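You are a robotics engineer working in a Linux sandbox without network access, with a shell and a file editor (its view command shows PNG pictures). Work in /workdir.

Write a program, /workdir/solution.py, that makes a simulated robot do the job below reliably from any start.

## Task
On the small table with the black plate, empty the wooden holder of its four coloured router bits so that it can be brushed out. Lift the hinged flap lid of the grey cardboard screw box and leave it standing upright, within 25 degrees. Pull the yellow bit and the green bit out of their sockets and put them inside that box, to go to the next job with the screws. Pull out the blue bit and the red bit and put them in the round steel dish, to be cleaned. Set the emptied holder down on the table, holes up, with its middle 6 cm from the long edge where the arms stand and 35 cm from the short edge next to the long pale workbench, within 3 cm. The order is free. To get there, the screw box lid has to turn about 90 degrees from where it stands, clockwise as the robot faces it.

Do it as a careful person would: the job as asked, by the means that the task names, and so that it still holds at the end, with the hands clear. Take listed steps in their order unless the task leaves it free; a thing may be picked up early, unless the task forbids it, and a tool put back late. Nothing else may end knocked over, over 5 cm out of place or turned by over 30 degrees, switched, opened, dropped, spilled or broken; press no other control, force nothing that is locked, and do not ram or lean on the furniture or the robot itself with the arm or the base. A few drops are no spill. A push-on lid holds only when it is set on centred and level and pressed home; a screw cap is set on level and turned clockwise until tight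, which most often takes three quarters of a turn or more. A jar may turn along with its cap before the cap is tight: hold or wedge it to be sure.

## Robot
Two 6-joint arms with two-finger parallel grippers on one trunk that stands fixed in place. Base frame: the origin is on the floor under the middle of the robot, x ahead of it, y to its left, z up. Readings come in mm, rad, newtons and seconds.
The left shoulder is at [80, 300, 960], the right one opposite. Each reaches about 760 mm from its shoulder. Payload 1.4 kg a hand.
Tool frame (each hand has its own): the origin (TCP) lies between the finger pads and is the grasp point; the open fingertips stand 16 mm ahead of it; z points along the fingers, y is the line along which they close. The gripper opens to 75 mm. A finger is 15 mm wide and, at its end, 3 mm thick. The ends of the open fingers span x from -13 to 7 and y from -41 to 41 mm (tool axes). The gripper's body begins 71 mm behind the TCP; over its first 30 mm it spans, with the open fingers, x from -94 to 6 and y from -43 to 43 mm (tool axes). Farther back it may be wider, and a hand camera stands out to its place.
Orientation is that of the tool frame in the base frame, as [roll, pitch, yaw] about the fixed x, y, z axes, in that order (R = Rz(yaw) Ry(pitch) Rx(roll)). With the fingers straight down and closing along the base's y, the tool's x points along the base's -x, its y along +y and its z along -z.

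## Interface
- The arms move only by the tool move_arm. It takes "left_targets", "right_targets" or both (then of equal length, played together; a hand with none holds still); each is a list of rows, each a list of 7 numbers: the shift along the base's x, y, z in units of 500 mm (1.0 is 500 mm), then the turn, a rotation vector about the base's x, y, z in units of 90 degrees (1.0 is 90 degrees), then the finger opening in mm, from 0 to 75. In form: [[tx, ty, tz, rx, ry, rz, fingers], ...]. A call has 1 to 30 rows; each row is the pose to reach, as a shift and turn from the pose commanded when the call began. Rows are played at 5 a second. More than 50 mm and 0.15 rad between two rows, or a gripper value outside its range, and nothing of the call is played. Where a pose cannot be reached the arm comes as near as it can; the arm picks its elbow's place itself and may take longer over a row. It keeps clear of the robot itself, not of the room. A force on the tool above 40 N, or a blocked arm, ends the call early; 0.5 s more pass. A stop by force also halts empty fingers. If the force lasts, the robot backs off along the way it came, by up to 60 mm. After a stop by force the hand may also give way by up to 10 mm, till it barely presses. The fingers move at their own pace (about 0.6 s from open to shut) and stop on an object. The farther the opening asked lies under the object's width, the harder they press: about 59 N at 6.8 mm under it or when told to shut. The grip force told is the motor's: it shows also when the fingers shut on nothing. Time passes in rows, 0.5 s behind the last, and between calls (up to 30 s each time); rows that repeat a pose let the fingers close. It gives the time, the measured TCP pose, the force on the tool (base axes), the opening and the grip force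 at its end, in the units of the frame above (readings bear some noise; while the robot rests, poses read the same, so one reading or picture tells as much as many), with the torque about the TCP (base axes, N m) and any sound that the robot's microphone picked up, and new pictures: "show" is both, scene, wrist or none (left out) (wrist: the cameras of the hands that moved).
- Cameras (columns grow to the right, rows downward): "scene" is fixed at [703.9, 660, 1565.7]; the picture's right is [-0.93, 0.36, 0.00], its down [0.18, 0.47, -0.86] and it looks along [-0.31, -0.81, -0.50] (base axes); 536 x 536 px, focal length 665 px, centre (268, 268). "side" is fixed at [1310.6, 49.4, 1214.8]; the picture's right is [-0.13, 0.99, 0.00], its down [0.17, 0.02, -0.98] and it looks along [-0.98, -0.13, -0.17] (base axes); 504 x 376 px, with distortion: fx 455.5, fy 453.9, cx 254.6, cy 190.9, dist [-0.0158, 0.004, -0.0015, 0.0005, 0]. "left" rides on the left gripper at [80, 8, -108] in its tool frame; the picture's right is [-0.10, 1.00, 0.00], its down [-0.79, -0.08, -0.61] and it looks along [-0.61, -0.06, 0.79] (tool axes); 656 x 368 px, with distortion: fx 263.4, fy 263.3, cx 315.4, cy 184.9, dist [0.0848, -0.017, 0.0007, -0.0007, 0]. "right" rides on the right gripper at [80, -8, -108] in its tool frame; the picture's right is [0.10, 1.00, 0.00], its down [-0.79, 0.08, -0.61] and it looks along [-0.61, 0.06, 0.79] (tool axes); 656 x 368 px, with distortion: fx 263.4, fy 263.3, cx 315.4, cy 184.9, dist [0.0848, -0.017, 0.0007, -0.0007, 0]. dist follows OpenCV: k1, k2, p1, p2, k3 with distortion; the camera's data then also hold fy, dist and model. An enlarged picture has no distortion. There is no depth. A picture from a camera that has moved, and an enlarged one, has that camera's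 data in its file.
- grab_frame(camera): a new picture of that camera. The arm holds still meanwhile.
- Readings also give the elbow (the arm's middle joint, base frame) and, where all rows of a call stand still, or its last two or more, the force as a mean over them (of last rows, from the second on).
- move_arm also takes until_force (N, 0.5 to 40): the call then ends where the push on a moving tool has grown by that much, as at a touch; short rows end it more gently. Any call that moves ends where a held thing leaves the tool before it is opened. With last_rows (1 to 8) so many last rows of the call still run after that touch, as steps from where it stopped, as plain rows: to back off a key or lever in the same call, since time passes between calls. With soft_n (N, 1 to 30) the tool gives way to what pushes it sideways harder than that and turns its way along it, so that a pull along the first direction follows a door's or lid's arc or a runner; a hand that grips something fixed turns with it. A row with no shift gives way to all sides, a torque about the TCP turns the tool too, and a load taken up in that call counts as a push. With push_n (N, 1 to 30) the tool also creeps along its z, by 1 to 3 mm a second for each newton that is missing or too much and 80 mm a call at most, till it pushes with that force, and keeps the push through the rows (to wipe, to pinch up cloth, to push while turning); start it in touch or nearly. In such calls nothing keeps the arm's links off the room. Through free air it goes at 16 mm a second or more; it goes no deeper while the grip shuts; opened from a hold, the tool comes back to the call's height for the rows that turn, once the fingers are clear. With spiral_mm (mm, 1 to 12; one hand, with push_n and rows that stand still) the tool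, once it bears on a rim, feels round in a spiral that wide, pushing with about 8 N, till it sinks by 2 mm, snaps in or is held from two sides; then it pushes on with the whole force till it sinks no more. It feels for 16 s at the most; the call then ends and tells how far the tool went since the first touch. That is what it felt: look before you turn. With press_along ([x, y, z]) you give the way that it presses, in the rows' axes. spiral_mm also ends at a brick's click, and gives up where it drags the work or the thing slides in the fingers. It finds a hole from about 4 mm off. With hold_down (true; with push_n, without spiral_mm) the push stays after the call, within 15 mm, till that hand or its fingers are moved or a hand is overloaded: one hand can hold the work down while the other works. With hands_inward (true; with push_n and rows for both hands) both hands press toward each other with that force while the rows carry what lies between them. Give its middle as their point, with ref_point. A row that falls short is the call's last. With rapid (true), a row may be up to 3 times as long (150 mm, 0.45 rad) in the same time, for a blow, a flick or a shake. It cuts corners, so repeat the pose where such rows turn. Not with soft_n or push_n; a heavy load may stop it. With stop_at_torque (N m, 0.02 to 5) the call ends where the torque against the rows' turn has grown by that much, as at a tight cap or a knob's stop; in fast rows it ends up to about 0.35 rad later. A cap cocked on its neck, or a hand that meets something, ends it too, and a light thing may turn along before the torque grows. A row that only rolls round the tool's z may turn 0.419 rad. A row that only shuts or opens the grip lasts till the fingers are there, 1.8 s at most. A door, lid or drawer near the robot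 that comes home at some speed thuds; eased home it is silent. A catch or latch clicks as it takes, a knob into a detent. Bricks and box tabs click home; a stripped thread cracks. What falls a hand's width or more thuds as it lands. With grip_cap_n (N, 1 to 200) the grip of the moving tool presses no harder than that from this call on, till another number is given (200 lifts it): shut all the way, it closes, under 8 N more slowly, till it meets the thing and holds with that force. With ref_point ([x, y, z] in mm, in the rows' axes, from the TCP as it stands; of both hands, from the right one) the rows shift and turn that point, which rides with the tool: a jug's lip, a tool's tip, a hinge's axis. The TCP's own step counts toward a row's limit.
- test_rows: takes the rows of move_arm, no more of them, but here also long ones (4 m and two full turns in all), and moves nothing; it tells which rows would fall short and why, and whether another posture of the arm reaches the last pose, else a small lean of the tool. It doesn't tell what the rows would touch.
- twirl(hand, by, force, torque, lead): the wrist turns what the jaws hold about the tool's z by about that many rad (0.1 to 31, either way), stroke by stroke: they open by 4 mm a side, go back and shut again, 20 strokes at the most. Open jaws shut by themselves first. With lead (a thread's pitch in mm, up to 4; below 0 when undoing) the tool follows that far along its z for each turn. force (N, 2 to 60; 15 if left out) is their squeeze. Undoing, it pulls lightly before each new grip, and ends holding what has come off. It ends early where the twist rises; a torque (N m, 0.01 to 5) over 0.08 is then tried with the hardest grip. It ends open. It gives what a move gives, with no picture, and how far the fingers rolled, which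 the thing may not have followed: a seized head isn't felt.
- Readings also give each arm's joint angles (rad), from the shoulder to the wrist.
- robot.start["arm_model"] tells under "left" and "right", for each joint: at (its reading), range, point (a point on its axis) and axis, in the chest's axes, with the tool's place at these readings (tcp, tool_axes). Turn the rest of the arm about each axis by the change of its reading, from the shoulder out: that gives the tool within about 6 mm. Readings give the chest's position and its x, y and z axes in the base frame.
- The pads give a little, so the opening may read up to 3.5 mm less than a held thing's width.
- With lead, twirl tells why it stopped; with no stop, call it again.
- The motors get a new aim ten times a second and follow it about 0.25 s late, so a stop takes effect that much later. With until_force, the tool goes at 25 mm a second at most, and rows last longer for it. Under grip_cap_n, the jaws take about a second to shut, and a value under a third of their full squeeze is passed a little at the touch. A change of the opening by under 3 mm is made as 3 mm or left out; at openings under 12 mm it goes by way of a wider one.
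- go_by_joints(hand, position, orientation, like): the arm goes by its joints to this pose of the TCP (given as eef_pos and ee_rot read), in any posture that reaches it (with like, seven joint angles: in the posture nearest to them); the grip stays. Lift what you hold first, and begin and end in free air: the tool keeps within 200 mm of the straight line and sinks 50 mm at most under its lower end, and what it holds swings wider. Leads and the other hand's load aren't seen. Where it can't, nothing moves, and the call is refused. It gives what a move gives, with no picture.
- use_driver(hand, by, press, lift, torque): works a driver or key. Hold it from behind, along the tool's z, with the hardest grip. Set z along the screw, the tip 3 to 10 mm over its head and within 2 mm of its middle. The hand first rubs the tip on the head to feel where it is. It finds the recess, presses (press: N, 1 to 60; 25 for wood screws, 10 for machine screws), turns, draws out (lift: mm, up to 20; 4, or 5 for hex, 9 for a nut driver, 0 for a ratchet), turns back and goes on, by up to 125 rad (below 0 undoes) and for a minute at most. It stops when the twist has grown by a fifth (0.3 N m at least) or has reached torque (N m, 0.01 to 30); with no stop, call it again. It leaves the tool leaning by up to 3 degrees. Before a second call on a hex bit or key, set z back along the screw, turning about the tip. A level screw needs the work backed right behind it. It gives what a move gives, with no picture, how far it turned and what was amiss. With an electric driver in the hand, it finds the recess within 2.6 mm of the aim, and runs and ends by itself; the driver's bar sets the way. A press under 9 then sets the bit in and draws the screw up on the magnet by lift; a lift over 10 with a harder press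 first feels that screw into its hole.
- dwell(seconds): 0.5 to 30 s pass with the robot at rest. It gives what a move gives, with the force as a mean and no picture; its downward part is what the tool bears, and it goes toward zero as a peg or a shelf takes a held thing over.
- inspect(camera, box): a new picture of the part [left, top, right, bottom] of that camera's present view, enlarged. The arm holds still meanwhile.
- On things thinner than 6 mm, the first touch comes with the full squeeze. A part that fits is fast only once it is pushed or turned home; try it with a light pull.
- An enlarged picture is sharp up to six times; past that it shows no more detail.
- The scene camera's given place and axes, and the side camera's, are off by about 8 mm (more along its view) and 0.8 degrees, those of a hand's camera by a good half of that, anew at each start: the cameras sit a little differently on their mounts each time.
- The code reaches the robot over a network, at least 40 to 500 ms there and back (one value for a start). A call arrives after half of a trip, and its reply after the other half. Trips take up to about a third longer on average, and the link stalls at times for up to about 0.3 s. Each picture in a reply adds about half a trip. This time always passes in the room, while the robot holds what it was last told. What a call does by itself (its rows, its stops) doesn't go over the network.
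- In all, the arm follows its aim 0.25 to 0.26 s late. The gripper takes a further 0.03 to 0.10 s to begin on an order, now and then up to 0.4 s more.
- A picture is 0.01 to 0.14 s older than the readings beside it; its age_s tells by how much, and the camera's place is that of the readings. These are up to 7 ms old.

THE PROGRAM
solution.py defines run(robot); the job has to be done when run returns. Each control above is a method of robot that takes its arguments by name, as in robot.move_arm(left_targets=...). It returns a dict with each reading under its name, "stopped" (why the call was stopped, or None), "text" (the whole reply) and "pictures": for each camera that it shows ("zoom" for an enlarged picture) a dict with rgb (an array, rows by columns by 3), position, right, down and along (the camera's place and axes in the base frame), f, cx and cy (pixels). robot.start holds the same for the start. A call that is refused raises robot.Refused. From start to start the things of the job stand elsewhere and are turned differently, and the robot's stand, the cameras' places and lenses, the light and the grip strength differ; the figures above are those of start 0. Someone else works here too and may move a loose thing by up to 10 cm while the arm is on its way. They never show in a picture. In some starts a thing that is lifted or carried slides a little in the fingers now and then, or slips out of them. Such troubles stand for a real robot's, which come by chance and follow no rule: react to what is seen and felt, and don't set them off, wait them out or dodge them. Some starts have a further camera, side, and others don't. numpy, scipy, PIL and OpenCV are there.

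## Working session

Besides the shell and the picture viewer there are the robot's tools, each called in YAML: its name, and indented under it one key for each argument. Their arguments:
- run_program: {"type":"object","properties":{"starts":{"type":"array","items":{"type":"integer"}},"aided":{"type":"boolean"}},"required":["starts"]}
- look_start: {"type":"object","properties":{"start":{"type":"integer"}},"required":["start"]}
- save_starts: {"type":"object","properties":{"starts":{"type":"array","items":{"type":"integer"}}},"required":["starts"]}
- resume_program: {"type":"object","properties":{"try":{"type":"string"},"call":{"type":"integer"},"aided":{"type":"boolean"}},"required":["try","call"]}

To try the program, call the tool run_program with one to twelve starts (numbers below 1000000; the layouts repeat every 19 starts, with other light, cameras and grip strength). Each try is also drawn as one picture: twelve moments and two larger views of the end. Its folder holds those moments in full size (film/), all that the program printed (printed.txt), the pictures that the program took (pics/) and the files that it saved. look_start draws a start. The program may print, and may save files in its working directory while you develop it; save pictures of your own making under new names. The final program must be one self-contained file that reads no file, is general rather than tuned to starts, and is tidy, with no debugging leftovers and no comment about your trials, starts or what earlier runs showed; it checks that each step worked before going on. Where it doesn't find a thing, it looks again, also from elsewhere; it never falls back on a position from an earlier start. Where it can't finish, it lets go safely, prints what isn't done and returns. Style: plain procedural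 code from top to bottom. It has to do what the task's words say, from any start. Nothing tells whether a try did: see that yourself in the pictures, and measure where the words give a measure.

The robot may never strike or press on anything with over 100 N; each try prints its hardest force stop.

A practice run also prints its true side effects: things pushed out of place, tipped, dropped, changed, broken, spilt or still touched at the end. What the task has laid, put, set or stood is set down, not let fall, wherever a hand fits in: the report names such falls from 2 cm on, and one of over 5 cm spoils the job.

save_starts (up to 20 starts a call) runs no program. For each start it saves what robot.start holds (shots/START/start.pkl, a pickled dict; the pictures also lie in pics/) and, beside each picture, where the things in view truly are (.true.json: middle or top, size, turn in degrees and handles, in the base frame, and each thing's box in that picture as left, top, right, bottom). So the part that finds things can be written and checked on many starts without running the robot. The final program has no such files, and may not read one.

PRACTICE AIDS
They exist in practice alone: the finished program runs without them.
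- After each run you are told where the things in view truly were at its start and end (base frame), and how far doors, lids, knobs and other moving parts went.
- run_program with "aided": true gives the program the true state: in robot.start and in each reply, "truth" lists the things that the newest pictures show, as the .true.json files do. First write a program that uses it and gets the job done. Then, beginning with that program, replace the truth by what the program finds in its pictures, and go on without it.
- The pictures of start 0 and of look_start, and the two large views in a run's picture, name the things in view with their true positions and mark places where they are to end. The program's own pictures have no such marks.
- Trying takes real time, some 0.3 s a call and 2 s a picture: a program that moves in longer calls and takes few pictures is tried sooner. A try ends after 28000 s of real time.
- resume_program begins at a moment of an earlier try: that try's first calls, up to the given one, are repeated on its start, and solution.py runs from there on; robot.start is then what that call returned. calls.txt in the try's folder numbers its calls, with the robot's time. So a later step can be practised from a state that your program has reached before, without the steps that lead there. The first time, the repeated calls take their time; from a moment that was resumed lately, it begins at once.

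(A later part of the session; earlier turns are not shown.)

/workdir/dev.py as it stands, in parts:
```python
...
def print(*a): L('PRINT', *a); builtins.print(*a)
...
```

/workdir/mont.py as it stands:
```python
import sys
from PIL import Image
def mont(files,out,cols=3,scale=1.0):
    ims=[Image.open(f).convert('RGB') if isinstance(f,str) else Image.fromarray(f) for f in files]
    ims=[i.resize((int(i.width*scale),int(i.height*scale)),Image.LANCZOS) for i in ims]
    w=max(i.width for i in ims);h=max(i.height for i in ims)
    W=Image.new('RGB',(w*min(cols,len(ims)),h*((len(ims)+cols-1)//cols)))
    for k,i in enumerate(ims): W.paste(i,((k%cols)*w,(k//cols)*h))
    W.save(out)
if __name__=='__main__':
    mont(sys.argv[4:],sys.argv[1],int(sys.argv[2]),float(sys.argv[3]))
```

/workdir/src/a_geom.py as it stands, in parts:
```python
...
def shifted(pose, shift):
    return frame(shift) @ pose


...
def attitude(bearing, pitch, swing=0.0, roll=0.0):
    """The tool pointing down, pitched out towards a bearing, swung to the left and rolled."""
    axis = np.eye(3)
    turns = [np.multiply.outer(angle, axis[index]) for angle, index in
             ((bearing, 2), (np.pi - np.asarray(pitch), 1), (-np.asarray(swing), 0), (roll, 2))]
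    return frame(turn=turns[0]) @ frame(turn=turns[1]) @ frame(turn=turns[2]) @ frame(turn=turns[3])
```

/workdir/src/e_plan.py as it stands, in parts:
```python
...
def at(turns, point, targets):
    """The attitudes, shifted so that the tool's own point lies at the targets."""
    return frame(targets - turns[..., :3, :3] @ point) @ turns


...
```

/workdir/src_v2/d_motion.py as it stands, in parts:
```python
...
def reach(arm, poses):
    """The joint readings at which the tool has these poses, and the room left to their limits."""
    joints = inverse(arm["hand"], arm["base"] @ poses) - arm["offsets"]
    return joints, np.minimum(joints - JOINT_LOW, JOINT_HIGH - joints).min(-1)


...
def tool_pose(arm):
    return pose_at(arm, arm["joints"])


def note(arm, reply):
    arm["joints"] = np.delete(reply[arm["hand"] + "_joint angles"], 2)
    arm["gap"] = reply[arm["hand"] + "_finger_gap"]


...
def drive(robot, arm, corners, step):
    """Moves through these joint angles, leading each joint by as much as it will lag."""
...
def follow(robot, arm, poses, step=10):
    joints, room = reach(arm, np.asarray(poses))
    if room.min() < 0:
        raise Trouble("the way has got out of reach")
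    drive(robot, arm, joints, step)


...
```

```bash
cd /workdir && cat src/g_job.py dev.py tv.py lg.sh
```

```text
# ---------------------------------------------------------------- the job

STEPS = {"red": "the red bit into the dish", "blue": "the blue bit into the dish",
         "lid": "the lid upright", "green": "the green bit into the box",
         "yellow": "the yellow bit into the box", "holder": "the holder to its place"}
LID_TOLERANCE = np.radians(14)
HOLDER_TOLERANCE = 18


def wake_arms(robot, world):
    """Draws both arms back from the table's edge, to where they wait while the other works."""
    arms = []
    for hand in SIDE:
        arm = {"hand": hand, "first base": world["table"], "base": world["table"], "offsets": np.zeros(6),
               "sightings": [], "load": (), "opening": 75}
        note(arm, robot.start)
        arm["command"] = arm["target"] = arm["joints"]
        arm["mount"], arm["mount match"] = find_mount(robot.start["pictures"][hand], arm)
        follow(robot, arm, [shifted(tool_pose(arm), [-50, 0, 70])], 25)
        arm["home"] = arm["target"]
        arms.append(arm)
    for arm, other in zip(arms, arms[::-1]):
        arm["neighbour"] = moved(tool_pose(other), [block((-140, 110), (-65, 65), (-260, 20))])
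    return arms


def park(robot, arm, world):
    if np.abs(arm["target"] - arm["home"]).max() > 0.01:
        travel(robot, arm, world, arm["home"])


def bring_in(robot, arms, arm, world):
    """Gives an arm the table to itself; the first time, its hand sees the table from well above."""
    for other in arms:
        if other is not arm:
            park(robot, other, world)
    for _ in range(3):
        if not arm["sightings"]:
            look_at(robot, arm, world, [170, 350 + 130 * SIDE[arm["hand"]], 0])
    if not arm["sightings"]:
        raise Trouble(f"the {arm['hand']} hand's camera does not make out the table")


def approach(robot, arms, world, make_plan):
    """Plans a move, goes near and looks, until the plan fits what is seen; then goes to its start."""
    unseen = 0
    for _ in range(5):
        plan = make_plan()
        if plan is None:
            raise Trouble("there is no way to reach it")
        arm, name, key = plan["arm"], plan["thing"], plan["way"][plan["key"]]
        thing = "holder" if name in world["socketed"] else name
        places, before = dict(world["places"]), pose_of(world, name)
        bring_in(robot, arms, arm, world)
        viewpoint = plan_close_view(arm, world, key)
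        if viewpoint and unseen < 2:
            travel(robot, arm, world, reach(arm, viewpoint["way"][0])[0])
            _, seen = look(robot, arm, world)
        else:
            _, seen = look_at(robot, arm, world, key[:3, 3])
        if thing not in seen:
            unseen += 1
            if thing in BITS:
                raise Trouble(f"{called(thing)} is not where it lay")
            if thing != "table":
                find(robot, arm, world, thing)
            continue
        plan["way"] = pose_of(world, name) @ np.linalg.inv(before) @ plan["way"]
        changes = [np.abs(world["places"][each] - places[each]) / SPREADS[each] for each in places if each != "dish"]
        changes.append(np.abs(world["places"]["dish"] - places["dish"])[:2] / 4)
        if np.concatenate(changes).max() < 2.5 and reach(arm, plan["way"])[1].min() > 0.01:
            return plan
    raise Trouble("what is seen does not settle")


def go_to_start(robot, plan, world):
    travel(robot, plan["arm"], world, reach(plan["arm"], plan["way"][0])[0])


def take_up(robot, arms, world, name, plan_use):
    """Grips a bit or the holder in a way that suits what plan_use plans, and lifts it."""
    plan = approach(robot, arms, world, lambda: plan_taking(arms, world, name, plan_use))
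    arm, way = plan["arm"], plan["way"]
    set_fingers(robot, arm, plan["opening"])
    go_to_start(robot, plan, world)
    follow(robot, arm, way[1:3])
    settle(robot, arm, 1.5)
    set_fingers(robot, arm, 0)
    if not (41 if name == "holder" else 10) - 2 < arm["gap"] < width_of(name) + 4:
        set_fingers(robot, arm, plan["opening"])
        follow(robot, arm, way[1::-1])
        raise Trouble(f"the grip missed {called(name)}")
    grip = np.linalg.inv(tool_pose(arm)) @ pose_of(world, name)
    arm["load"] = name, shifted(grip, [0, -apply(grip, 19 * UP if name == "holder" else 48 * UP)[1], 0])
    if name in world["socketed"]:
        world["socketed"].remove(name)
    elif name in BITS:
        del world["places"][name]
    follow(robot, arm, way[3:])


def let_go(robot, plan, world):
    """Lowers what a hand holds along a plan's way, opens the fingers and draws them away."""
    arm, way = plan["arm"], plan["way"]
    name, grip = arm["load"]
    go_to_start(robot, plan, world)
    settle(robot, arm, 4)
    follow(robot, arm, way[1:])
    if tool_pose(arm)[2, 3] > way[-1, 2, 3] + 3:
        follow(robot, arm, [lifted(way[-1], way[-1, 2, 3] - tool_pose(arm)[2, 3])])
    arm["load"] = ()
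    if name == "holder":
        pose = tool_pose(arm) @ grip
        world["places"][name] = np.array([*pose[:2, 3], np.arctan2(pose[1, 0], pose[0, 0])])
    set_fingers(robot, arm, plan["opening"])
    follow(robot, arm, way[-2::-1])


def holder_in_place(world):
    return np.hypot(*(world["places"]["holder"][:2] - HOLDER_GOAL)) < HOLDER_TOLERANCE


def lid_upright(world):
    return abs(world["places"]["box"][3] - UPRIGHT) < LID_TOLERANCE


def loaded(arms):
    return next((arm for arm in arms if arm["load"]), None)


def at_hand(world, colour):
    return colour in world["socketed"] or colour in world["places"]


def carry(robot, arms, world, name):
    """Takes a bit to the dish or the box, or the holder to its place, and sees that it is there."""
    def make_plan():
        if name in BITS and BITS[name]["goal"] == "box" and not lid_upright(world):
            world["done"].discard("lid")
            raise Trouble("the lid no longer stands upright")
        return plan_put(arm, world, *arm["load"])

    if not loaded(arms):
        take_up(robot, arms, world, name, plan_put)
    arm = loaded(arms)
    let_go(robot, approach(robot, arms, world, make_plan), world)
    view, seen = look(robot, arm, world)
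    if name == "holder":
        if name not in seen:
            find(robot, arm, world, name)
        if not holder_in_place(world):
            raise Trouble("the holder stands beside its place")
    elif view is None or not shows_in_goal(view, world, name):
        if find_bit(robot, arm, world, name, world["places"][BITS[name]["goal"]][:2]):
            return
        print(f"{called(name)} was let go in the {BITS[name]['goal']} and is nowhere else to be seen")
    world["done"].add(name)


def check_lid(robot, arm, world):
    for _ in range(3):
        view, _ = look_at(robot, arm, world, apply(pose_of(world, "box"), [-35, 0, 85]))
        if view is not None and fit_lid(view, world):
            return
    find(robot, arm, world, "box")


def stand_lid(robot, arms, world):
    """Hooks under the lid's edge and swings it up, or back if it is too far open.

    Where the box faces away so that no finger fits under the edge, the shank of a bit that is to
    go into the box reaches round instead.
    """
    def make_plan():
        if loaded(arms):
            return plan_shank_push(loaded(arms), world, *loaded(arms)["load"])
        return plan_finger_push(arms[0], world) or plan_finger_push(arms[1], world)

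    if not loaded(arms) and (make_plan() or {"merit": -np.inf})["merit"] < -18:
        for colour in ("green", "yellow"):
            if at_hand(world, colour) and plan_taking(arms, world, colour, plan_shank_push):
                take_up(robot, arms, world, colour, plan_shank_push)
                break
    plan = approach(robot, arms, world, make_plan)
    arm, way = plan["arm"], plan["way"]
    set_fingers(robot, arm, plan["opening"])
    go_to_start(robot, plan, world)
    settle(robot, arm, 4)
    follow(robot, arm, way[1:2], 7)
    settle(robot, arm, 2)
    world["places"]["box"] = np.append(world["places"]["box"][:3], UPRIGHT)
    follow(robot, arm, way[2:], 8)
    check_lid(robot, arm, world)
    if not lid_upright(world):
        raise Trouble(f"the lid stands at {np.degrees(world['places']['box'][3]):.0f} degrees")
    world["done"].add("lid")


def recover(robot, arms, world, step):
    """After a step has gone wrong: draws clear, and finds out where things are now."""
    arm = max(arms, key=lambda arm: np.abs(arm["target"] - arm["home"]).max())
    near, unsure = np.clip(tool_pose(arm)[:2, 3], 60, TABLE - 60), {step, *arm["load"][:1]}
    note(arm, robot.dwell(seconds=2))
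    if arm["gap"] < 6:
        arm["load"] = ()
    elif not arm["load"] and arm["opening"] == 0:
        set_fingers(robot, arm, min(arm["gap"] + 12, 75))
    _, seen = look_at(robot, arm, world, [*near, 20])
    for name in unsure - {*arm["load"][:1]}:
        if name == "lid":
            check_lid(robot, arm, world)
        elif name in BITS and not find_bit(robot, arm, world, name, near):
            print(f"{called(name)} is nowhere to be seen")
        elif name == "holder" and name not in seen:
            find(robot, arm, world, name)


def set_aside(robot, arms, world):
    """Puts down what a hand still holds: a bit in the dish if it can, else on the table."""
    arm = loaded(arms)
    if arm:
        name, grip = arm["load"]
        if name == "holder":
            plan = plan_standing(arm, world, grip, grid(range(50, 251, 50), range(100, 551, 50)))
        else:
            plan = plan_laying(arm, world, name, grip, "dish") or plan_laying(arm, world, name, grip, "table")
        if plan is None:
            raise Trouble(f"there is no room to put {called(name)} down")
        let_go(robot, plan, world)
        recover(robot, arms, world, name)


def can_begin(arms, world, step):
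    if step in world["done"]:
        return False
    if step not in BITS:
        return step == "lid" or not world["socketed"]
    held = any(arm["load"][:1] == (step,) for arm in arms)
    return (held or at_hand(world, step)) and (BITS[step]["goal"] == "dish" or "lid" in world["done"])


def attempt(robot, arms, world, step):
    """Tries a step a few times."""
    for _ in range(4):
        if not can_begin(arms, world, step):
            break
        try:
            if loaded(arms) and loaded(arms)["load"][0] not in (("green", "yellow") if step == "lid" else [step]):
                set_aside(robot, arms, world)
            if step == "lid":
                stand_lid(robot, arms, world)
            else:
                carry(robot, arms, world, step)
        except (Trouble, robot.Refused) as trouble:
            print(f"{STEPS[step]}: {trouble}")
            recover(robot, arms, world, step)


def review(robot, arms, world):
    """Sees from above whether the lid still stands and the holder is still in its place."""
    arm = arms[0]
    set_aside(robot, arms, world)
    bring_in(robot, arms, arm, world)
    check_lid(robot, arm, world)
    if "holder" not in look_at(robot, arm, world, [*world["places"]["holder"][:2], 15])[1]:
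        find(robot, arm, world, "holder")
    world["done"] -= {"lid", "holder"}
    if lid_upright(world):
        world["done"].add("lid")
    if holder_in_place(world) and not world["socketed"]:
        world["done"].add("holder")


def run(robot):
    world, arms = {"done": set()}, []
    try:
        world = survey(robot)
        arms = wake_arms(robot, world)
        bring_in(robot, arms, arms[0], world)
        for name in ("dish", "holder", "box"):
            if name not in world["places"]:
                find(robot, arms[0], world, name)
        for _ in range(3):
            for step in STEPS:
                attempt(robot, arms, world, step)
            review(robot, arms, world)
            if len(world["done"]) == len(STEPS):
                break
    except (Trouble, robot.Refused) as trouble:
        print(f"giving up: {trouble}")
    try:
        set_aside(robot, arms, world)
        for arm in arms:
            park(robot, arm, world)
    except (Trouble, robot.Refused) as trouble:
        print(f"the arms could not be drawn back: {trouble}")
    undone = [text for step, text in STEPS.items() if step not in world["done"]]
    print("not done: " + "; ".join(undone) if undone else "all done")


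# ---- development hooks
import pickle, time, traceback, builtins
np.set_printoptions(precision=1, suppress=True, linewidth=220)
_log = open('log.txt', 'w'); _rec = []; _state = {'truth': {}, 't': 0, 'n': 0}
def L(*a): builtins.print('%6.1f' % _state['t'], '#%d' % _state['n'], *a, file=_log, flush=True)
def print(*a): L('PRINT', *a); builtins.print(*a)
_NAMES = {'flush trim router bit': 'green', 'cove router bit': 'yellow', 'dovetail router bit': 'blue', 'straight router bit': 'red', 'router bit holder': 'holder', 'screw box': 'box', 'screw box lid': 'lid', 'steel parts dish': 'dish'}
def _truth(o):
    for t in o.get('truth') or []:
        if t['name'] == 'router table front edge': _state['O'] = np.array(t['top']) - [40, 350, 0]
        if t['name'] in _NAMES:
            n = _NAMES[t['name']]; old = _state['truth'].get(n); _state['truth'][n] = t
            key = lambda t: (t.get('centre'), t.get('yaw'), t.get('tilt'), t.get('now'))
            if old and key(old) != key(t): L('   truth', n, np.array(t['centre']) - _state.get('O', 0), 'yaw', t.get('yaw'), 'tilt', t.get('tilt'), 'now', t.get('now'))
class _Robot:
    def __init__(s, r): s.r = r; s.start = r.start; s.Refused = r.Refused; _truth(r.start)
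    def __getattr__(s, name):
        def call(**kw):
            o = getattr(s.r, name)(**kw); _state['n'] += 1; _state['t'] = o.get('t', _state['t']); _state['o'] = o
            extra = [l for l in o['text'].split('\n') if l.strip() and not l.startswith(('left_', 'right_', 'chest', 't:', 'right joints', 'left joints'))]
            if name == 'move_arm' and (extra or o['stopped']): L('   !!', o['stopped'], extra)
            _truth(o)
            if kw.get('camera') in SIDE: _state['pic'] = o['pictures']
            return o
        return call
def _q(arm, pose):
    q = reach(arm, pose)[0]; return 'p%.0f s%.0f r%.0f' % (180 - np.degrees(q[1:4].sum()), np.degrees(q[4]) - 90, np.degrees(q[5]))
def _wrap(name, after):
    f = globals()[name]
    def g(*a, **k):
        pre = _state['pre'] = (tool_pose(a[1]), pickle.dumps((a[1], {k: v for k, v in a[2].items() if k != 'scene'}))) if name == 'look' else None
        t0 = time.process_time(); r = f(*a, **k); after(r, a, pre, time.process_time() - t0); return r
    globals()[name] = g
def _errs(world):
    T = _state['truth']; O = _state.get('O'); out = []
    for n, p in world['places'].items():
        out.append('%s %s' % (n, np.r_[p[:2], np.degrees(p[2:4])] if n not in T or O is None else np.r_[p[:2] - (np.array(T[n]['centre']) - O)[:2], np.degrees(p[2:4])]))
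    return ' '.join(out)
def _look(r, a, pre, dt):
    view, seen = r; arm = a[1]; now = tool_pose(arm)
    if view is not None: now = view['pose'] @ np.linalg.inv(arm['mount'])
    L('look', arm['hand'], 'at', now[:3, 3], 'surprise', (now - pre[0])[:3, 3], np.degrees(turn_between(pre[0], now)), 'FAILED' if view is None else ''.join(sorted(n[0] for n in seen)), ' || '.join(_state.pop('regs')), _errs(a[2]))
    _rec.append({'n': _state['n'], 'picture': _state['pic'], 'before': pre[1], 'pose': now @ arm['mount'], 'tool': now, 'joints': arm['joints'], 'places': {k: v.copy() for k, v in a[2]['places'].items()}, 'truth': dict(_state['truth']), 'O': _state.get('O'), 'ok': view is not None})
_wrap('register', lambda r, a, p, dt: _state.setdefault('regs', []).append('%.2f: ' % r[0] + ' '.join('%s%.2f/%d' % (n[0], *q) for n, q in r[3].items())))
def _drive(tag):
    def h(r, a, pre, dt):
        arm = a[1]; o = _state['o']
        L(' ', tag, arm['hand'], tool_pose(arm)[:3, 3], 'err', (tool_pose(arm) - pose_at(arm, arm['target']))[:3, 3], 'gap', arm['gap'], 'F', o.get(arm['hand'] + '_contact_force'))
    return h
_wrap('look', _look)
for _n in ('follow', 'settle', 'set_fingers', 'travel'): _wrap(_n, _drive(_n))
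def _plan(p): return p and '%s %s %.1f %s' % (p['arm']['hand'], p['thing'], p['merit'], _q(p['arm'], p['way'][p['key']]))
_wrap('plan_taking', lambda r, a, p, dt: L('plan_taking', _plan(r), '%.0fs' % dt))
_wrap('find_in', lambda r, a, p, dt: L('find_in', a[2], 'f%.0f' % a[0]['f'], r, _errs(a[1]), '%.0fs' % dt))
_wrap('fit_lid', lambda r, a, p, dt: L('fit_lid', r, '%.1f' % np.degrees(a[1]['places']['box'][3]), 'true', _state['truth'].get('lid', {}).get('now')))
_wrap('find_mount', lambda r, a, p, dt: L('mount', r[0][:3, 3], '%.2f' % r[1]))
_wrap('approach', lambda r, a, p, dt: L('approach', _plan(r)))
_wrap('shows_in_goal', lambda r, a, p, dt: L('in_goal', a[2], r))
_wrap('shows_in_socket', lambda r, a, p, dt: L('in_socket', a[2], r))
_plays = []
_wrap('play', lambda r, a, p, dt: _plays.append((a[1]['hand'], np.array(a[2]), a[1]['target'], a[1]['joints'], a[1]['load'][:1], _state['o'][a[1]['hand'] + '_eef_pos'], _state['o'][a[1]['hand'] + '_ee_rot'])))
_run = run
def run(robot):
    try: _run(_Robot(robot))
    except Exception: L(traceback.format_exc()); raise
    finally: pickle.dump(_rec, open('rec.pkl', 'wb')); pickle.dump(_plays, open('plays.pkl', 'wb'))
import pickle,json,glob,sys,time
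for f in sorted(glob.glob('src/*.py')): exec(compile(open(f).read(),f,'exec'))
from mont import mont
np.set_printoptions(precision=2,suppress=True,linewidth=200)
def start(s):
    T={}
    for f in glob.glob(f'shots/{s}/pics/*.true.json'):
        for t in json.load(open(f))['things']: T[t['name']]=t
    return pickle.load(open(f'shots/{s}/start.pkl','rb')),T
def true_places(T,O=None):
    if O is None: O=np.array(T['router table front edge']['top'])-[40,350,0]
    g=lambda n:list(np.array(T[n]['centre'][:2])-O[:2]);P={}
    if 'screw box' in T: P['box']=np.array(g('screw box')+[np.radians(T['screw box']['yaw']-90),np.radians(T.get('screw box lid',{}).get('now',0))])
    if 'router bit holder' in T: P['holder']=np.array(g('router bit holder')+[np.radians(T['router bit holder']['yaw']+90)])
    if 'steel parts dish' in T: P['dish']=np.array(g('steel parts dish')+[0])
    return O,P
def torgb(view):
    l,a,b=np.moveaxis(view['image'],-1,0);g=l-(a-b)/3
    return np.clip(np.exp(np.dstack([g+a,g,g-b]))-12,0,255).astype('u1')
def draw(view,world,S=1,gamma=0.75):
    im=cv2.resize((255*(torgb(view)/255.)**gamma).astype('u1'),None,fx=S,fy=S,interpolation=cv2.INTER_CUBIC)
    pieces=[p for n in ['table',*world['places']] for p in parts(world,n)]
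    pts,ch,w=template(view,pieces,obstacles(world))
    for u,c in zip(project(view,pts),ch):
        if c<DIRECTIONS: cv2.circle(im,tuple(int(x) for x in ((u+.5)*S-.5)*8),8,(0,255,255),-1,cv2.LINE_AA,3)
    return im
from PIL import Image
def load(f):
    p=json.load(open(f+'.json'));p['rgb']=np.array(Image.open(f+'.png').convert('RGB'));return p
def readpose(o,hand):
    return frame(o[hand+'_eef_pos'],Rotation.from_euler('xyz',o[hand+'_ee_rot']).as_rotvec())
def drawE(view,E,S=1,gamma=0.6,r=6):
    im=cv2.resize((255*(torgb(view)/255.)**gamma).astype('u1'),None,fx=S,fy=S,interpolation=cv2.INTER_CUBIC)
    for u in project(view,E[:,:3]): cv2.circle(im,tuple(int(x) for x in ((u+.5)*S-.5)*8),r,(255,0,0),-1,cv2.LINE_AA,3)
    return im
def rec_view(r):
    arm,w=pickle.loads(r['before']);pic=r['picture'][arm['hand']]
    v=make_view(pic,arm['mount']);mask_out(v,hand_solids(arm['gap']))
    if arm['load']: mask_out(v,moved(arm['load'][1],SHAPES[arm['load'][0]]['solids']))
    v['pose']=r['pose'];T=r['truth'];O=r['O'];P={}
    if O is not None:
        g=lambda n:list(np.array(T[n]['centre'][:2])-O[:2])
        P['box']=np.array(g('box')+[np.radians(T['box']['yaw']-90),np.radians(T['lid']['now'])]);P['holder']=np.array(g('holder')+[np.radians(T['holder']['yaw']+90)]);P['dish']=np.array(g('dish')+[0])
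        if arm['load'][:1]==('holder',): del P['holder']
    else: P=r['places']
    w=dict(w,places=P);balance(v,w)
    return v,w,arm
#!/bin/bash
# usage: lg.sh rundir [width]  -> log without motion lines
grep -v -E '^\s*[0-9.]+ #[0-9]+   (follow|settle|set_fingers|travel)' runs/$1/log.txt | cut -c1-${2:-200}
```

```bash
cd /workdir && ls runs | tail -20 && ls runs/009_start14 && cut -c1-210 runs/009_start14/log.txt | sed -n '95,175p'
```

```text
002_start2
003_start2
004_start28
004_start3
006_start4
007_start0
007_start1
007_start15
007_start3
007_start8
008_start0
008_start1
008_start3
008_start8
009_start14
009_start15
009_start3
009_start8
010_start14
calls.txt
film
film.png
log.txt
pics
plays.pkl
printed.txt
rec.pkl
solution.py
 107.3 #65   follow right [128.3  91.9 104.9] err [ 0.5 -1.2 -3.2] gap 11.5 F [-7.3, -1.1, -3.2]
 110.5 #66    truth green [217. 104. 106.] yaw -84.0 tilt 23 now None
 113.3 #67    truth green [278. 124.  84.] yaw -118.0 tilt 37 now None
 113.3 #67   travel right [261.3 132.2  98.7] err [ 0.7  2.2 -2.4] gap 11.5 F [-12.2, -6.7, -4.0]
 113.3 #68 look right at [261.1 132.3 100.9] surprise [-0.2  0.1  2.2] [ 0.6 -0.1 -0.2] blt 0.74: t0.81/48 b0.74/160 l0.69/48 dish [-0.2 -1.2  0. ] holder [ 0.  -0.3 -0.2] box [ 1.6  0.5 88.9 89.2]
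 113.3 #68 approach right box -13.1 p48 s36 r29
 114.7 #69    truth green [286. 109.  79.] yaw -118.0 tilt 36 now None
 114.7 #69   travel right [283.  120.2 121.6] err [ 0.1 -0.1  0. ] gap 11.5 F [-14.3, -6.1, -6.0]
 114.7 #69   settle right [283.  120.2 121.6] err [ 0.1 -0.1  0. ] gap 11.5 F [-14.3, -6.1, -6.0]
 116.7 #70    truth green [300. 114.  40.] yaw -118.0 tilt 38 now None
 116.7 #70   follow right [284.2 122.1  58.6] err [ 1.3  1.9 -4.3] gap 11.8 F [11.2, 5.8, 3.0]
 118.1 #71    truth green [289. 119.  22.] yaw -124.0 tilt 93 now None
 118.1 #71   set_fingers right [284.  122.1  58. ] err [ 1.1  1.8 -4.9] gap 24.8 F [9.5, 5.0, 2.3]
 120.1 #72   follow right [280.8 118.4 122.1] err [-2.1 -1.9  0.6] gap 24.8 F [-14.6, -6.0, -6.9]
 120.1 #73 look right at [271.8 118.2 113.9] surprise [-9.  -0.1 -8.2] [-0.2  0.9  0.1] blt 0.69: t0.75/39 b0.69/125 l0.66/48 dish [-0.2 -1.2  0. ] holder [ 0.  -0.3 -0.2] box [ 0.9 -0.1 89.  88.9]
 120.1 #73 in_goal green False
 125.3 #74   travel right [193.6 110.3 180.1] err [-1.8 -0.4 -5.9] gap 24.8 F [7.4, 4.0, 2.5]
 125.3 #75 look right at [201.2 108.3 184.7] surprise [ 7.6 -2.   4.5] [ 0.1 -0.6 -0.5] bht 0.67: t0.84/106 h0.72/122 b0.57/234 l0.46/101 dish [-0.2 -1.2  0. ] holder [ 0.5 -0.1 -0. ] box [ 1.   0.1 88.9 88.6]
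 125.3 #75 in_socket green False
 125.3 #75 in_goal green True
 125.3 #75 plan_taking right yellow -2.6 p22 s5 r25 1s
 131.3 #76   travel right [102.7 126.7 127.5] err [-2.4 -2.2 -1.9] gap 24.8 F [7.8, 4.1, 5.0]
 131.3 #77 look right at [102.6 129.8 127.9] surprise [-0.2  3.1  0.3] [ 0.1 -0.3  0.5] bdht 0.69: t0.74/146 d0.68/98 h0.70/146 b0.61/63 dish [ 0.8 -0.3  0. ] holder [ 0.2 -0.1 -0.1] box [ 1.7 -0.2 89.3 88.6]
 131.3 #77 approach right yellow -2.6 p22 s5 r25
 132.8 #78   set_fingers right [101.  129.  127.2] err [-3.7 -2.4 -2.4] gap 38.8 F [-1.5, -0.5, -2.4]
 133.6 #79   travel right [114.4 128.5 100.2] err [-0.7 -0.5 -0.5] gap 38.8 F [-7.0, -2.4, -1.4]
 135.4 #80    truth green [289. 119.  22.] yaw -124.0 tilt 92 now None
 135.4 #80   follow right [124.5 129.2  51.3] err [-1.   0.3 -0.8] gap 38.8 F [0.1, -0.1, 2.4]
 135.4 #80   settle right [124.5 129.2  51.3] err [-1.   0.3 -0.8] gap 38.8 F [0.1, -0.1, 2.4]
 136.8 #81    truth yellow [129. 130.  35.] yaw -50.0 tilt 0 now None
 136.8 #81    truth green [289. 119.  22.] yaw -124.0 tilt 93 now None
 136.8 #81   set_fingers right [125.  129.3  51.9] err [-0.5  0.3 -0.2] gap 26.4 F [0.6, 0.6, 2.4]
 138.7 #82    truth yellow [127. 130.  62.] yaw -45.0 tilt 1 now None
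 138.7 #82    truth green [289. 119.  22.] yaw -124.0 tilt 92 now None
 138.7 #82    truth holder [128. 145.  15.] yaw -90.0 tilt 0 now None
 138.7 #82   follow right [124.3 128.6  95.9] err [-1.1 -0.4 -1.2] gap 22.9 F [-7.4, -3.1, -4.9]
 141.4 #83    truth lid [343.  54. 113.] yaw None tilt None now 89.1
 141.4 #83    truth yellow [278. 114.  55.] yaw -54.0 tilt 30 now None
 141.4 #83    truth box [337. 111.  32.] yaw -174.0 tilt 0 now None
 141.4 #83    truth green [332. 118.  21.] yaw -117.0 tilt 92 now None
 141.4 #83   travel right [254.2 120.   76.8] err [-13.   -1.6 -17.3] gap 22.9 F [11.2, 6.1, 3.9]
 141.4 #84    truth lid [345.  54. 113.] yaw None tilt None now 89.1
 141.4 #84    truth yellow [280. 115.  55.] yaw -55.0 tilt 30 now None
 141.4 #84    truth box [338. 112.  32.] yaw -174.0 tilt 0 now None
 141.4 #84    truth green [334. 119.  21.] yaw -117.0 tilt 92 now None
 141.4 #84 fit_lid False 88.6 true 89.1
 141.4 #84 find_in box f263 False dish [ 0.8 -0.3  0. ] holder [ 1.2 -0.1 -0.1] box [-43.3  -0.2  89.3  88.6] 3s
 141.4 #85    truth lid [346.  55. 113.] yaw None tilt None now 89.1
 141.4 #85    truth yellow [281. 116.  54.] yaw -55.0 tilt 31 now None
 141.4 #85    truth box [340. 112.  32.] yaw -174.0 tilt 0 now None
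 141.4 #85    truth green [336. 119.  21.] yaw -118.0 tilt 92 now None
 141.4 #86 find_in box f552 True dish [ 0.8 -0.3  0. ] holder [ 1.2 -0.1 -0.1] box [-1.   0.8 97.6 88.3] 2s
 141.4 #86 look right at [258.6 123.3  85.1] surprise [4.4 3.3 8.3] [ 1.  -0.8  0.2] t 0.39: t0.80/69 b0.23/170 l0.30/44 || 0.63: t0.65/102 dish [ 0.8 -0.3  0. ] holder [ 1.2 -0.1 -0.1] box [-1.   0.8 97.6 88.3
 141.4 #88 find_in box f552 True dish [ 0.8 -0.3  0. ] holder [ 1.2 -0.1 -0.1] box [  0.8   0.5 455.8  87.9] 2s
 150.9 #89    truth yellow [259. 108.  67.] yaw -39.0 tilt 32 now None
 150.9 #89   travel right [240.9 101.1 102.3] err [-2.8 -1.4 -6.3] gap 22.9 F [6.6, 1.3, 1.9]
 150.9 #90 look right at [237.7  99.1  96.5] surprise [-3.2 -2.  -5.7] [-0.5  0.9 -0.3] bdt 0.65: t0.73/120 d0.53/31 b0.61/129 dish [-1. -1.  0.] holder [ 1.2 -0.1 -0.1] box [  1.9   0.9 455.4  89.4]
 150.9 #90 approach right box -15.3 p59 s-3 r9
 153.0 #91    truth yellow [340. 132.  39.] yaw -39.0 tilt 30 now None
 153.0 #91    truth green [336. 119.  21.] yaw -117.0 tilt 90 now None
 153.0 #91   travel right [339.8 132.1 119.9] err [1.1 2.2 6.8] gap 22.9 F [-13.3, -3.5, -4.2]
 153.9 #92    truth yellow [342. 132.  34.] yaw -39.0 tilt 30 now None
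 153.9 #92    truth green [336. 119.  20.] yaw -117.0 tilt 90 now None
 154.8 #93    truth yellow [341. 132.  35.] yaw -39.0 tilt 30 now None
 156.1 #94    !! stopped in row 1 (right hand): the arm was blocked; the commanded pose is now the measured one ['stops so far: 1', 'stopped in row 1 (right hand): the arm was blocked; the commanded pose is now
 156.1 #94    truth yellow [334. 129.  65.] yaw -39.0 tilt 32 now None
 156.1 #94 PRINT the yellow bit into the box: the right arm stopped short: stopped in row 1 (right hand): the arm was blocked; the commanded pose is now the measured one
 158.7 #95    truth yellow [335. 129.  68.] yaw -39.0 tilt 32 now None
 163.3 #96    !! None ['stops so far: 1']
 163.3 #96    truth yellow [248.  90. 172.] yaw -99.0 tilt 53 now None
 163.3 #96   travel right [220.   66.7 171.9] err [ 4.8 -1.3  8. ] gap 22.9 F [9.8, 0.3, 2.7]
 163.3 #97    truth yellow [247.  90. 168.] yaw -99.0 tilt 52 now None
 163.3 #97 look right at [220.   66.7 171.9] surprise [0. 0. 0.] [0. 0. 0.] FAILED 0.35: t0.43/57 h0.16/50 b0.40/140 l0.46/28 || 0.38: t0.41/56 b0.38/142 l0.48/29 || 0.35: t0.42/75 h0.21/27 dish [-1. -1.  0.] h
 168.1 #98    !! None ['stops so far: 1']
 168.1 #98    truth yellow [270. 101.  77.] yaw -40.0 tilt 36 now None
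 168.1 #98    truth green [336. 119.  20.] yaw -116.0 tilt 90 now None
 168.1 #98   travel right [245.5  94.4 103.2] err [ 0.9 -0.1 -3.2] gap 22.9 F [0.3, -0.2, 0.1]
 168.1 #99 look right at [246.8  92.7 105.4] surprise [ 1.3 -1.7  2.2] [ 0.2 -0.2 -0.1] bdlt 0.65: t0.74/115 d0.52/27 b0.62/142 l0.60/29 dish [-1.7 -1.9  0. ] holder [ 1.2 -0.1 -0.1] box [  2.2   1.2 455.4  89.
 168.1 #99 approach right box -15.0 p60 s-3 r7
 170.3 #100    !! None ['stops so far: 1']
 170.3 #100    truth yellow [348. 123.  48.] yaw -39.0 tilt 32 now None
```

```bash
cd /workdir && cat runs/010_start14/solution.py | tail -30; cat > exp3.py <<'EOF'
np.set_printoptions(precision=2, suppress=True, linewidth=200)
def run(robot):
    arm = {"hand": "right", "base": np.eye(4), "offsets": np.zeros(6), "load": (), "opening": 0}
    note(arm, robot.start); arm["command"] = arm["target"] = arm["joints"]
    class R:
        Refused = robot.Refused
        def move_arm(s, **k):
            s.o = robot.move_arm(**k); return s.o
    r = R()
    def rep(tag, o):
        note(arm, o)
        b = [t for t in o["truth"] if t["name"] == "flush trim router bit"]
        P = tool_pose(arm)
        print(tag, "t%.1f" % o["t"], "j", arm["joints"], "lag", ((arm["joints"] - arm["target"]) * 1000).round(), "tcp", P[:3, 3].round(), "bit-tcp", (np.array(b[0]["centre"]) - P[:3, 3]).round() if b else None, "F", o["right_contact_force"])
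    follow(r, arm, [shifted(tool_pose(arm), [0, 0, 100])])
    rep("up", r.o)
    for j3 in (1.4, 1.2, 1.0, 0.9, 0.8, 0.7, 0.6, 0.5, 0.8, 1.2):
        xs = np.arange(450, 800, 1.0)
        poses = at(attitude(0.2 + 0 * xs, 1.0 + 0 * xs, 0 * xs, 0 * xs), np.zeros(3), np.column_stack([xs, -130 + 0 * xs, 1090 + 0 * xs]))
        q = reach(arm, poses)[0]
        try:
            drive(r, arm, [q[np.argmin(np.abs(q[:, 2] - j3))]], 25)
        except Trouble as t: print(t)
        rep("go %.1f" % j3, r.o)
        for _ in range(2): rep("   dwell", robot.dwell(seconds=0.6))
EOF
cat src/a_geom.py src/b_shapes.py src/d_motion.py src/e_plan.py exp3.py > solution.py; sed -n '60,70p' runs/009_start14/calls.txt | cut -c1-150
```

```text
import numpy as np
def show(tag,o):
    y=[t for t in o.get('truth') or [] if t['name']=='cove router bit']
    print(tag,o['t'],o['right_eef_pos'],o['right_joint angles'],o['right_contact_force'],o['right_finger_gap'],y and y[0]['centre'])
def run(robot):
    show('start',robot.start)
    for i in range(8): show('dwell',robot.dwell(seconds=0.5))
    show('up',robot.move_arm(right_targets=[[0,0,0.02*k,0,0,0,0] for k in range(1,5)]))
    for i in range(4): show('dwell',robot.dwell(seconds=0.5))
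60 101.6 s move_arm
61 102.4 s move_arm
62 103.2 s move_arm
63 104.1 s move_arm
64 105.5 s move_arm
65 107.3 s move_arm
66 110.5 s move_arm
67 113.3 s move_arm
68 113.4 s grab_frame
69 114.7 s move_arm
70 116.7 s move_arm
```

resume_program:
  try: "009_start14"
  call: 65
  aided: true

```text
start 14: the program crashed; ended at 107 s after 0 calls; force stops 0; side effects: flush trim bit is still touched; picture: runs/011_start14/film.png
truly, at the start (base frame, mm): screw box lid middle [653.0, -146.0, 945.0], turned to -0.0 degrees (shut 0.0, open 150.0); cove router bit middle [489.0, -121.0, 914.0], turned -50.0 degrees; screw box middle [653.0, -137.0, 912.0], turned 179.0 degrees; flush trim router bit middle [489.0, -153.0, 922.0], turned -30.0 degrees; dovetail router bit middle [489.0, -89.0, 915.0], turned -70.0 degrees; steel parts dish middle [560.0, 135.0, 901.0], turned 41.0 degrees; straight router bit middle [489.0, -57.0, 918.0], turned -90.0 degrees; router bit holder middle [489.0, -105.0, 895.0], turned -90.0 degrees; router table front edge top [400.0, 100.0, 880.0], turned -90.0 degrees; thick pine board middle [540.0, -560.0, 897.0], turned -87.0 degrees; front right middle plate screw middle [487.0, 53.0, 873.0], slid to -0.0 (shut 0.0, open 8.0); pencil middle [635.0, -600.0, 884.0], turned -86.0 degrees; cream driver bit middle [707.0, 233.0, 909.0], turned to -0.0 degrees (shut 0.0, open 360.0); grey rag middle [767.0, -517.0, 908.0], its own corners [[732.0, -454.0, 885.0], [831.0, -526.0, 887.0], [672.0, -630.0, 915.0], [804.0, -493.0, 944.0]], 20% lying open
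truly, at the end (base frame, mm): screw box lid middle [653.0, -196.0, 993.0], turned to 89.1 degrees (shut 0.0, open 150.0); cove router bit middle [489.0, -121.0, 914.0], turned -50.0 degrees; screw box middle [653.0, -138.0, 912.0], turned 179.0 degrees; flush trim router bit middle [490.0, -154.0, 964.0], turned -30.0 degrees; dovetail router bit middle [570.0, 168.0, 892.0], turned 63.0 degrees; steel parts dish middle [560.0, 135.0, 901.0], turned 41.0 degrees; straight router bit middle [576.0, 143.0, 892.0], turned -114.0 degrees; router bit holder middle [489.0, -105.0, 895.0], turned -90.0 degrees; router table front edge top [400.0, 100.0, 880.0], turned -90.0 degrees; right side plate screw middle [600.0, -43.0, 873.0], slid to -0.0 (shut 0.0, open 8.0); front right middle plate screw middle [487.0, 53.0, 873.0], slid to -0.0 (shut 0.0, open 8.0); back right middle plate screw middle [712.0, 54.0, 873.0], slid to -0.0 (shut 0.0, open 8.0); thick pine board middle [540.0, -560.0, 897.0], turned -87.0 degrees
truly, parts that move: screw box lid turns from 0 (shut) to 150 (open) degrees: -0 at the start, -0 to 89.1 on the way, 89.1 at the end; front right middle plate screw slides from 0 (shut) to 8 (open) mm: -0 at the start, -0 to -0 on the way, -0 at the end; cream driver bit turns from 0 (shut) to 360 (open) degrees: -0 at the start, -0 to -0 on the way, -0 at the end; back right middle plate screw slides from 0 (shut) to 8 (open) mm: -0 at the start, -0 to -0 on the way, -0 at the end; cream driver trigger slides from 0 (shut) to 8 (open) mm: -0 at the start, -0 to -0 on the way, -0 at the end; cream driver direction switch slides from -4 (shut) to 4 (open) mm: -4 at the start, -4 to -4 on the way, -4 at the end; right side plate screw slides from 0 (shut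) to 8 (open) mm: -0 at the start, -0 to -0 on the way, -0 at the end
Traceback (most recent call last):
  File "solution.py", line 793, in run
    follow(r, arm, [shifted(tool_pose(arm), [0, 0, 100])])
    ~~~~~~^^^^^^^^^^^^^^^^^^^^^^^^^^^^^^^^^^^^^^^^^^^^^^^^
  File "solution.py", line 527, in follow
    raise Trouble("the way has got out of reach")
<run_path>.Trouble: the way has got out of reach
```

```bash
cd /workdir && sed -i 's/follow(r, arm, \[shifted(tool_pose(arm), \[0, 0, 100\])\])/drive(r, arm, [arm["joints"] - np.array([0, 0.22, 0, 0, 0, 0])], 25)/' exp3.py && cat src/a_geom.py src/b_shapes.py src/d_motion.py src/e_plan.py exp3.py > solution.py
```

```text
(no output)
```

resume_program:
  try: "009_start14"
  call: 65
  aided: true

```text
start 14: the program ran to its end; ended at 146 s after 31 calls; force stops 1, the hardest at 40 N; side effects: flush trim bit is still touched; picture: runs/012_start14/film.png
truly, at the start (base frame, mm): screw box lid middle [653.0, -146.0, 945.0], turned to -0.0 degrees (shut 0.0, open 150.0); cove router bit middle [489.0, -121.0, 914.0], turned -50.0 degrees; screw box middle [653.0, -137.0, 912.0], turned 179.0 degrees; flush trim router bit middle [489.0, -153.0, 922.0], turned -30.0 degrees; dovetail router bit middle [489.0, -89.0, 915.0], turned -70.0 degrees; steel parts dish middle [560.0, 135.0, 901.0], turned 41.0 degrees; straight router bit middle [489.0, -57.0, 918.0], turned -90.0 degrees; router bit holder middle [489.0, -105.0, 895.0], turned -90.0 degrees; router table front edge top [400.0, 100.0, 880.0], turned -90.0 degrees; thick pine board middle [540.0, -560.0, 897.0], turned -87.0 degrees; front right middle plate screw middle [487.0, 53.0, 873.0], slid to -0.0 (shut 0.0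, open 8.0); pencil middle [635.0, -600.0, 884.0], turned -86.0 degrees; cream driver bit middle [707.0, 233.0, 909.0], turned to -0.0 degrees (shut 0.0, open 360.0); grey rag middle [767.0, -517.0, 908.0], its own corners [[732.0, -454.0, 885.0], [831.0, -526.0, 887.0], [672.0, -630.0, 915.0], [804.0, -493.0, 944.0]], 20% lying open
truly, at the end (base frame, mm): screw box lid middle [653.0, -196.0, 993.0], turned to 89.1 degrees (shut 0.0, open 150.0); cove router bit middle [489.0, -121.0, 914.0], turned -50.0 degrees; screw box middle [653.0, -138.0, 912.0], turned 179.0 degrees; flush trim router bit middle [602.0, -133.0, 1053.0], turned -87.0 degrees; dovetail router bit middle [570.0, 168.0, 892.0], turned 63.0 degrees; steel parts dish middle [560.0, 135.0, 901.0], turned 41.0 degrees; straight router bit middle [576.0, 143.0, 892.0], turned -114.0 degrees; router bit holder middle [489.0, -105.0, 895.0], turned -90.0 degrees; router table front edge top [400.0, 100.0, 880.0], turned -90.0 degrees; back right corner plate screw middle [712.0, -43.0, 873.0], slid to -0.0 (shut 0.0, open 8.0); back right middle plate screw middle [712.0, 54.0, 873.0], slid to -0.0 (shut 0.0, open 8.0); cream driver bit middle [707.0, 233.0, 909.0], turned to -0.0 degrees (shut 0.0, open 360.0); back left corner plate screw middle [711.0, 244.0, 876.0], slid to 3.0 (shut 0.0, open 8.0)
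truly, parts that move: screw box lid turns from 0 (shut) to 150 (open) degrees: -0 at the start, -0 to 89.1 on the way, 89.1 at the end; front right middle plate screw slides from 0 (shut) to 8 (open) mm: -0 at the start, -0 to -0 on the way, -0 at the end; cream driver bit turns from 0 (shut) to 360 (open) degrees: -0 at the start, -0 to -0 on the way, -0 at the end; right side plate screw slides from 0 (shut) to 8 (open) mm: -0 at the start, -0 to -0 on the way, -0 at the end; back right middle plate screw slides from 0 (shut) to 8 (open) mm: -0 at the start, -0 to -0 on the way, -0 at the end; cream driver direction switch slides from -4 (shut) to 4 (open) mm: -4 at the start, -4 to -4 on the way, -4 at the end; back right corner plate screw slides from 0 (shut) to 8 (open) mm: -0 at the start, -0 to -0 on the way, -0 at the end; back left corner plate screw slides from 0 (shut) to 8 (open) mm: 3 at the start, 3 to 3 on the way, 3 at the end
85.] bit-tcp [ 17.   1. -52.] F [-10.4, -3.0, -6.8]
go 0.7 t129.2 j [0.3  0.72 0.7  0.74 1.65 0.06] lag [-1.  8. -2. 11. -7.  1.] tcp [ 638. -130. 1084.] bit-tcp [ 13.  -0. -61.] F [-12.9, -4.4, -8.1]
   dwell t130.4 j [0.3  0.72 0.69 0.75 1.65 0.06] lag [-1.  8. -9. 16. -7.  1.] tcp [ 638. -130. 1086.] bit-tcp [ 14.   1. -52.] F [-11.6, -2.6, -6.4]
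   dwell t131.6 j [0.3  0.72 0.69 0.75 1.65 0.06] lag [ -2.   8. -10.  16.  -7.   1.] tcp [ 638. -130. 1087.] bit-tcp [ 14.   1. -53.] F [-10.6, -3.5, -6.5]
go 0.6 t132.4 j [0.3  0.78 0.59 0.78 1.65 0.06] lag [-2.  2. -5.  8. -8.  1.] tcp [ 645. -130. 1089.] bit-tcp [  8.  -1. -73.] F [-13.2, -3.5, -8.6]
   dwell t133.6 j [0.3  0.78 0.58 0.79 1.65 0.06] lag [ -2.   4. -12.  16.  -8.   1.] tcp [ 644. -130. 1090.] bit-tcp [ 10.  -1. -56.] F [-12.0, -3.9, -6.6]
   dwell t134.8 j [0.3  0.78 0.58 0.79 1.65 0.06] lag [ -2.   4. -12.  16.  -8.   1.] tcp [ 644. -130. 1090.] bit-tcp [ 10.  -1. -56.] F [-11.2, -2.3, -5.9]
the right arm stopped short: stopped in row 1 (right hand): the force on the tool passed its limit at 40 N (the readings are from after the stop); the commanded pose is now the measured one
go 0.5 t135.9 j [0.3  0.86 0.54 0.85 1.65 0.06] lag [0. 0. 0. 0. 0. 0.] tcp [ 645. -131. 1048.] bit-tcp [ -0.  -4. -64.] F [5.4, 2.6, 0.7]
   dwell t137.1 j [0.3  0.86 0.55 0.86 1.65 0.06] lag [0. 5. 2. 4. 0. 0.] tcp [ 645. -132. 1044.] bit-tcp [  0.  -3. -60.] F [7.4, 2.0, 1.4]
   dwell t138.3 j [0.3  0.86 0.55 0.86 1.65 0.06] lag [0. 5. 2. 4. 0. 0.] tcp [ 645. -132. 1044.] bit-tcp [  0.  -3. -60.] F [7.1, 2.6, 1.2]
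go 0.8 t139.4 j [0.31 0.66 0.79 0.7  1.67 0.06] lag [  0.   7. -19.  16.   2.  -1.] tcp [ 630. -130. 1091.] bit-tcp [ 24.  -1. -19.] F [14.6, 4.0, 6.0]
   dwell t140.6 j [0.31 0.66 0.78 0.69 1.67 0.06] lag [  0.   7. -26.   4.   0.  -1.] tcp [ 632. -129. 1096.] bit-tcp [ 23.  -1. -30.] F [12.0, 3.9, 5.8]
   dwell t141.8 j [0.31 0.66 0.79 0.69 1.67 0.06] lag [  0.   5. -17.   4.   0.  -1.] tcp [ 631. -129. 1094.] bit-tcp [ 19.  -2. -54.] F [11.8, 3.2, 4.8]
go 1.2 t143.1 j [0.35 0.39 1.17 0.56 1.69 0.07] lag [ -2. -12. -26.   4.  -4.  -5.] tcp [ 580. -130. 1106.] bit-tcp [ 28.  -1. -32.] F [8.2, 2.4, 4.2]
   dwell t144.2 j [0.35 0.39 1.18 0.55 1.69 0.07] lag [ -2. -12. -15.  -1.  -4.  -5.] tcp [ 579. -130. 1103.] bit-tcp [ 24.  -3. -50.] F [6.1, 0.9, 3.0]
   dwell t145.5 j [0.35 0.39 1.18 0.55 1.69 0.07] lag [ -2. -12. -15.  -1.  -4.  -5.] tcp [ 579. -130. 1103.] bit-tcp [ 23.  -3. -50.] F [5.2, 1.7, 1.9]
```

```bash
cd /workdir && head -20 runs/012_start14/printed.txt | cut -c1-190
```

```text
up t108.9 j [ 0.32  0.39  0.94  1.31  1.34 -0.88] lag [  2.  17. -30.  33.   5.   2.] tcp [ 472. -157. 1093.] bit-tcp [  4.  -1. -42.] F [-1.1, 0.7, -2.1]
go 1.4 t112.6 j [0.38 0.26 1.39 0.53 1.72 0.1 ] lag [ 1. 15. -8. 22. -7. -2.] tcp [ 540. -129. 1082.] bit-tcp [ 21.  -4. -49.] F [7.6, 2.6, 3.7]
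   dwell t113.8 j [0.38 0.26 1.39 0.53 1.72 0.1 ] lag [-1. 15. -8. 22. -7. -2.] tcp [ 540. -130. 1082.] bit-tcp [ 21.  -3. -49.] F [5.2, 2.2, 2.4]
   dwell t115.0 j [0.38 0.26 1.39 0.53 1.72 0.1 ] lag [ 1. 15. -8. 22. -7. -2.] tcp [ 540. -129. 1082.] bit-tcp [ 21.  -4. -49.] F [6.4, 1.5, 2.3]
go 1.2 t116.1 j [0.35 0.41 1.19 0.57 1.68 0.08] lag [ -2.   8.  -7.  16. -11.  -0.] tcp [ 578. -129. 1086.] bit-tcp [ 21.   0. -49.] F [-11.1, -3.9, -7.5]
   dwell t117.3 j [0.35 0.41 1.19 0.57 1.68 0.08] lag [ -2.  11. -10.  20. -11.  -0.] tcp [ 578. -129. 1085.] bit-tcp [ 21.   0. -48.] F [-5.9, -2.6, -3.5]
   dwell t118.5 j [0.35 0.41 1.19 0.57 1.68 0.08] lag [ -2.  11. -12.  20. -11.  -0.] tcp [ 578. -129. 1085.] bit-tcp [ 21.  -1. -48.] F [-5.9, -1.5, -3.4]
go 1.0 t119.5 j [0.33 0.54 0.99 0.63 1.67 0.07] lag [-1. 10. -8. 21. -8.  1.] tcp [ 606. -130. 1084.] bit-tcp [ 20.   1. -49.] F [-9.8, -3.0, -6.8]
   dwell t120.7 j [0.33 0.54 0.99 0.63 1.67 0.07] lag [-1. 10. -8. 21. -8.  1.] tcp [ 606. -130. 1084.] bit-tcp [ 20.   1. -49.] F [-7.9, -2.6, -4.8]
   dwell t121.9 j [0.33 0.54 0.99 0.63 1.67 0.07] lag [-1. 10. -8. 21. -8.  1.] tcp [ 606. -130. 1084.] bit-tcp [ 20.   1. -49.] F [-6.9, -1.3, -5.4]
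go 0.9 t122.8 j [0.32 0.61 0.89 0.67 1.66 0.07] lag [ -2.  13. -14.  23.  -8.   1.] tcp [ 619. -130. 1085.] bit-tcp [ 19.   1. -50.] F [-12.8, -3.4, -7.7]
   dwell t124.0 j [0.32 0.61 0.88 0.67 1.66 0.07] lag [ -2.  15. -23.  25.  -8.   1.] tcp [ 620. -130. 1087.] bit-tcp [ 18.   1. -51.] F [-7.1, -2.1, -4.3]
   dwell t125.2 j [0.32 0.61 0.88 0.68 1.66 0.07] lag [ -2.  15. -23.  26.  -8.   1.] tcp [ 620. -130. 1087.] bit-tcp [ 18.   1. -51.] F [-7.2, -1.7, -3.7]
go 0.8 t126.0 j [0.31 0.67 0.79 0.71 1.66 0.06] lag [ -1.  15. -12.  23.  -7.   3.] tcp [ 629. -129. 1082.] bit-tcp [ 16.   0. -52.] F [-11.8, -3.2, -7.8]
   dwell t127.2 j [0.31 0.67 0.79 0.71 1.66 0.06] lag [ -1.  15. -17.  23.  -7.   3.] tcp [ 629. -129. 1084.] bit-tcp [ 17.   1. -51.] F [-10.8, -2.2, -6.5]
   dwell t128.4 j [0.31 0.67 0.79 0.71 1.66 0.06] lag [ -1.  15. -19.  23.  -7.   3.] tcp [ 629. -129. 1085.] bit-tcp [ 17.   1. -52.] F [-10.4, -3.0, -6.8]
go 0.7 t129.2 j [0.3  0.72 0.7  0.74 1.65 0.06] lag [-1.  8. -2. 11. -7.  1.] tcp [ 638. -130. 1084.] bit-tcp [ 13.  -0. -61.] F [-12.9, -4.4, -8.1]
   dwell t130.4 j [0.3  0.72 0.69 0.75 1.65 0.06] lag [-1.  8. -9. 16. -7.  1.] tcp [ 638. -130. 1086.] bit-tcp [ 14.   1. -52.] F [-11.6, -2.6, -6.4]
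   dwell t131.6 j [0.3  0.72 0.69 0.75 1.65 0.06] lag [ -2.   8. -10.  16.  -7.   1.] tcp [ 638. -130. 1087.] bit-tcp [ 14.   1. -53.] F [-10.6, -3.5, -6.5]
go 0.6 t132.4 j [0.3  0.78 0.59 0.78 1.65 0.06] lag [-2.  2. -5.  8. -8.  1.] tcp [ 645. -130. 1089.] bit-tcp [  8.  -1. -73.] F [-13.2, -3.5, -8.6]
```

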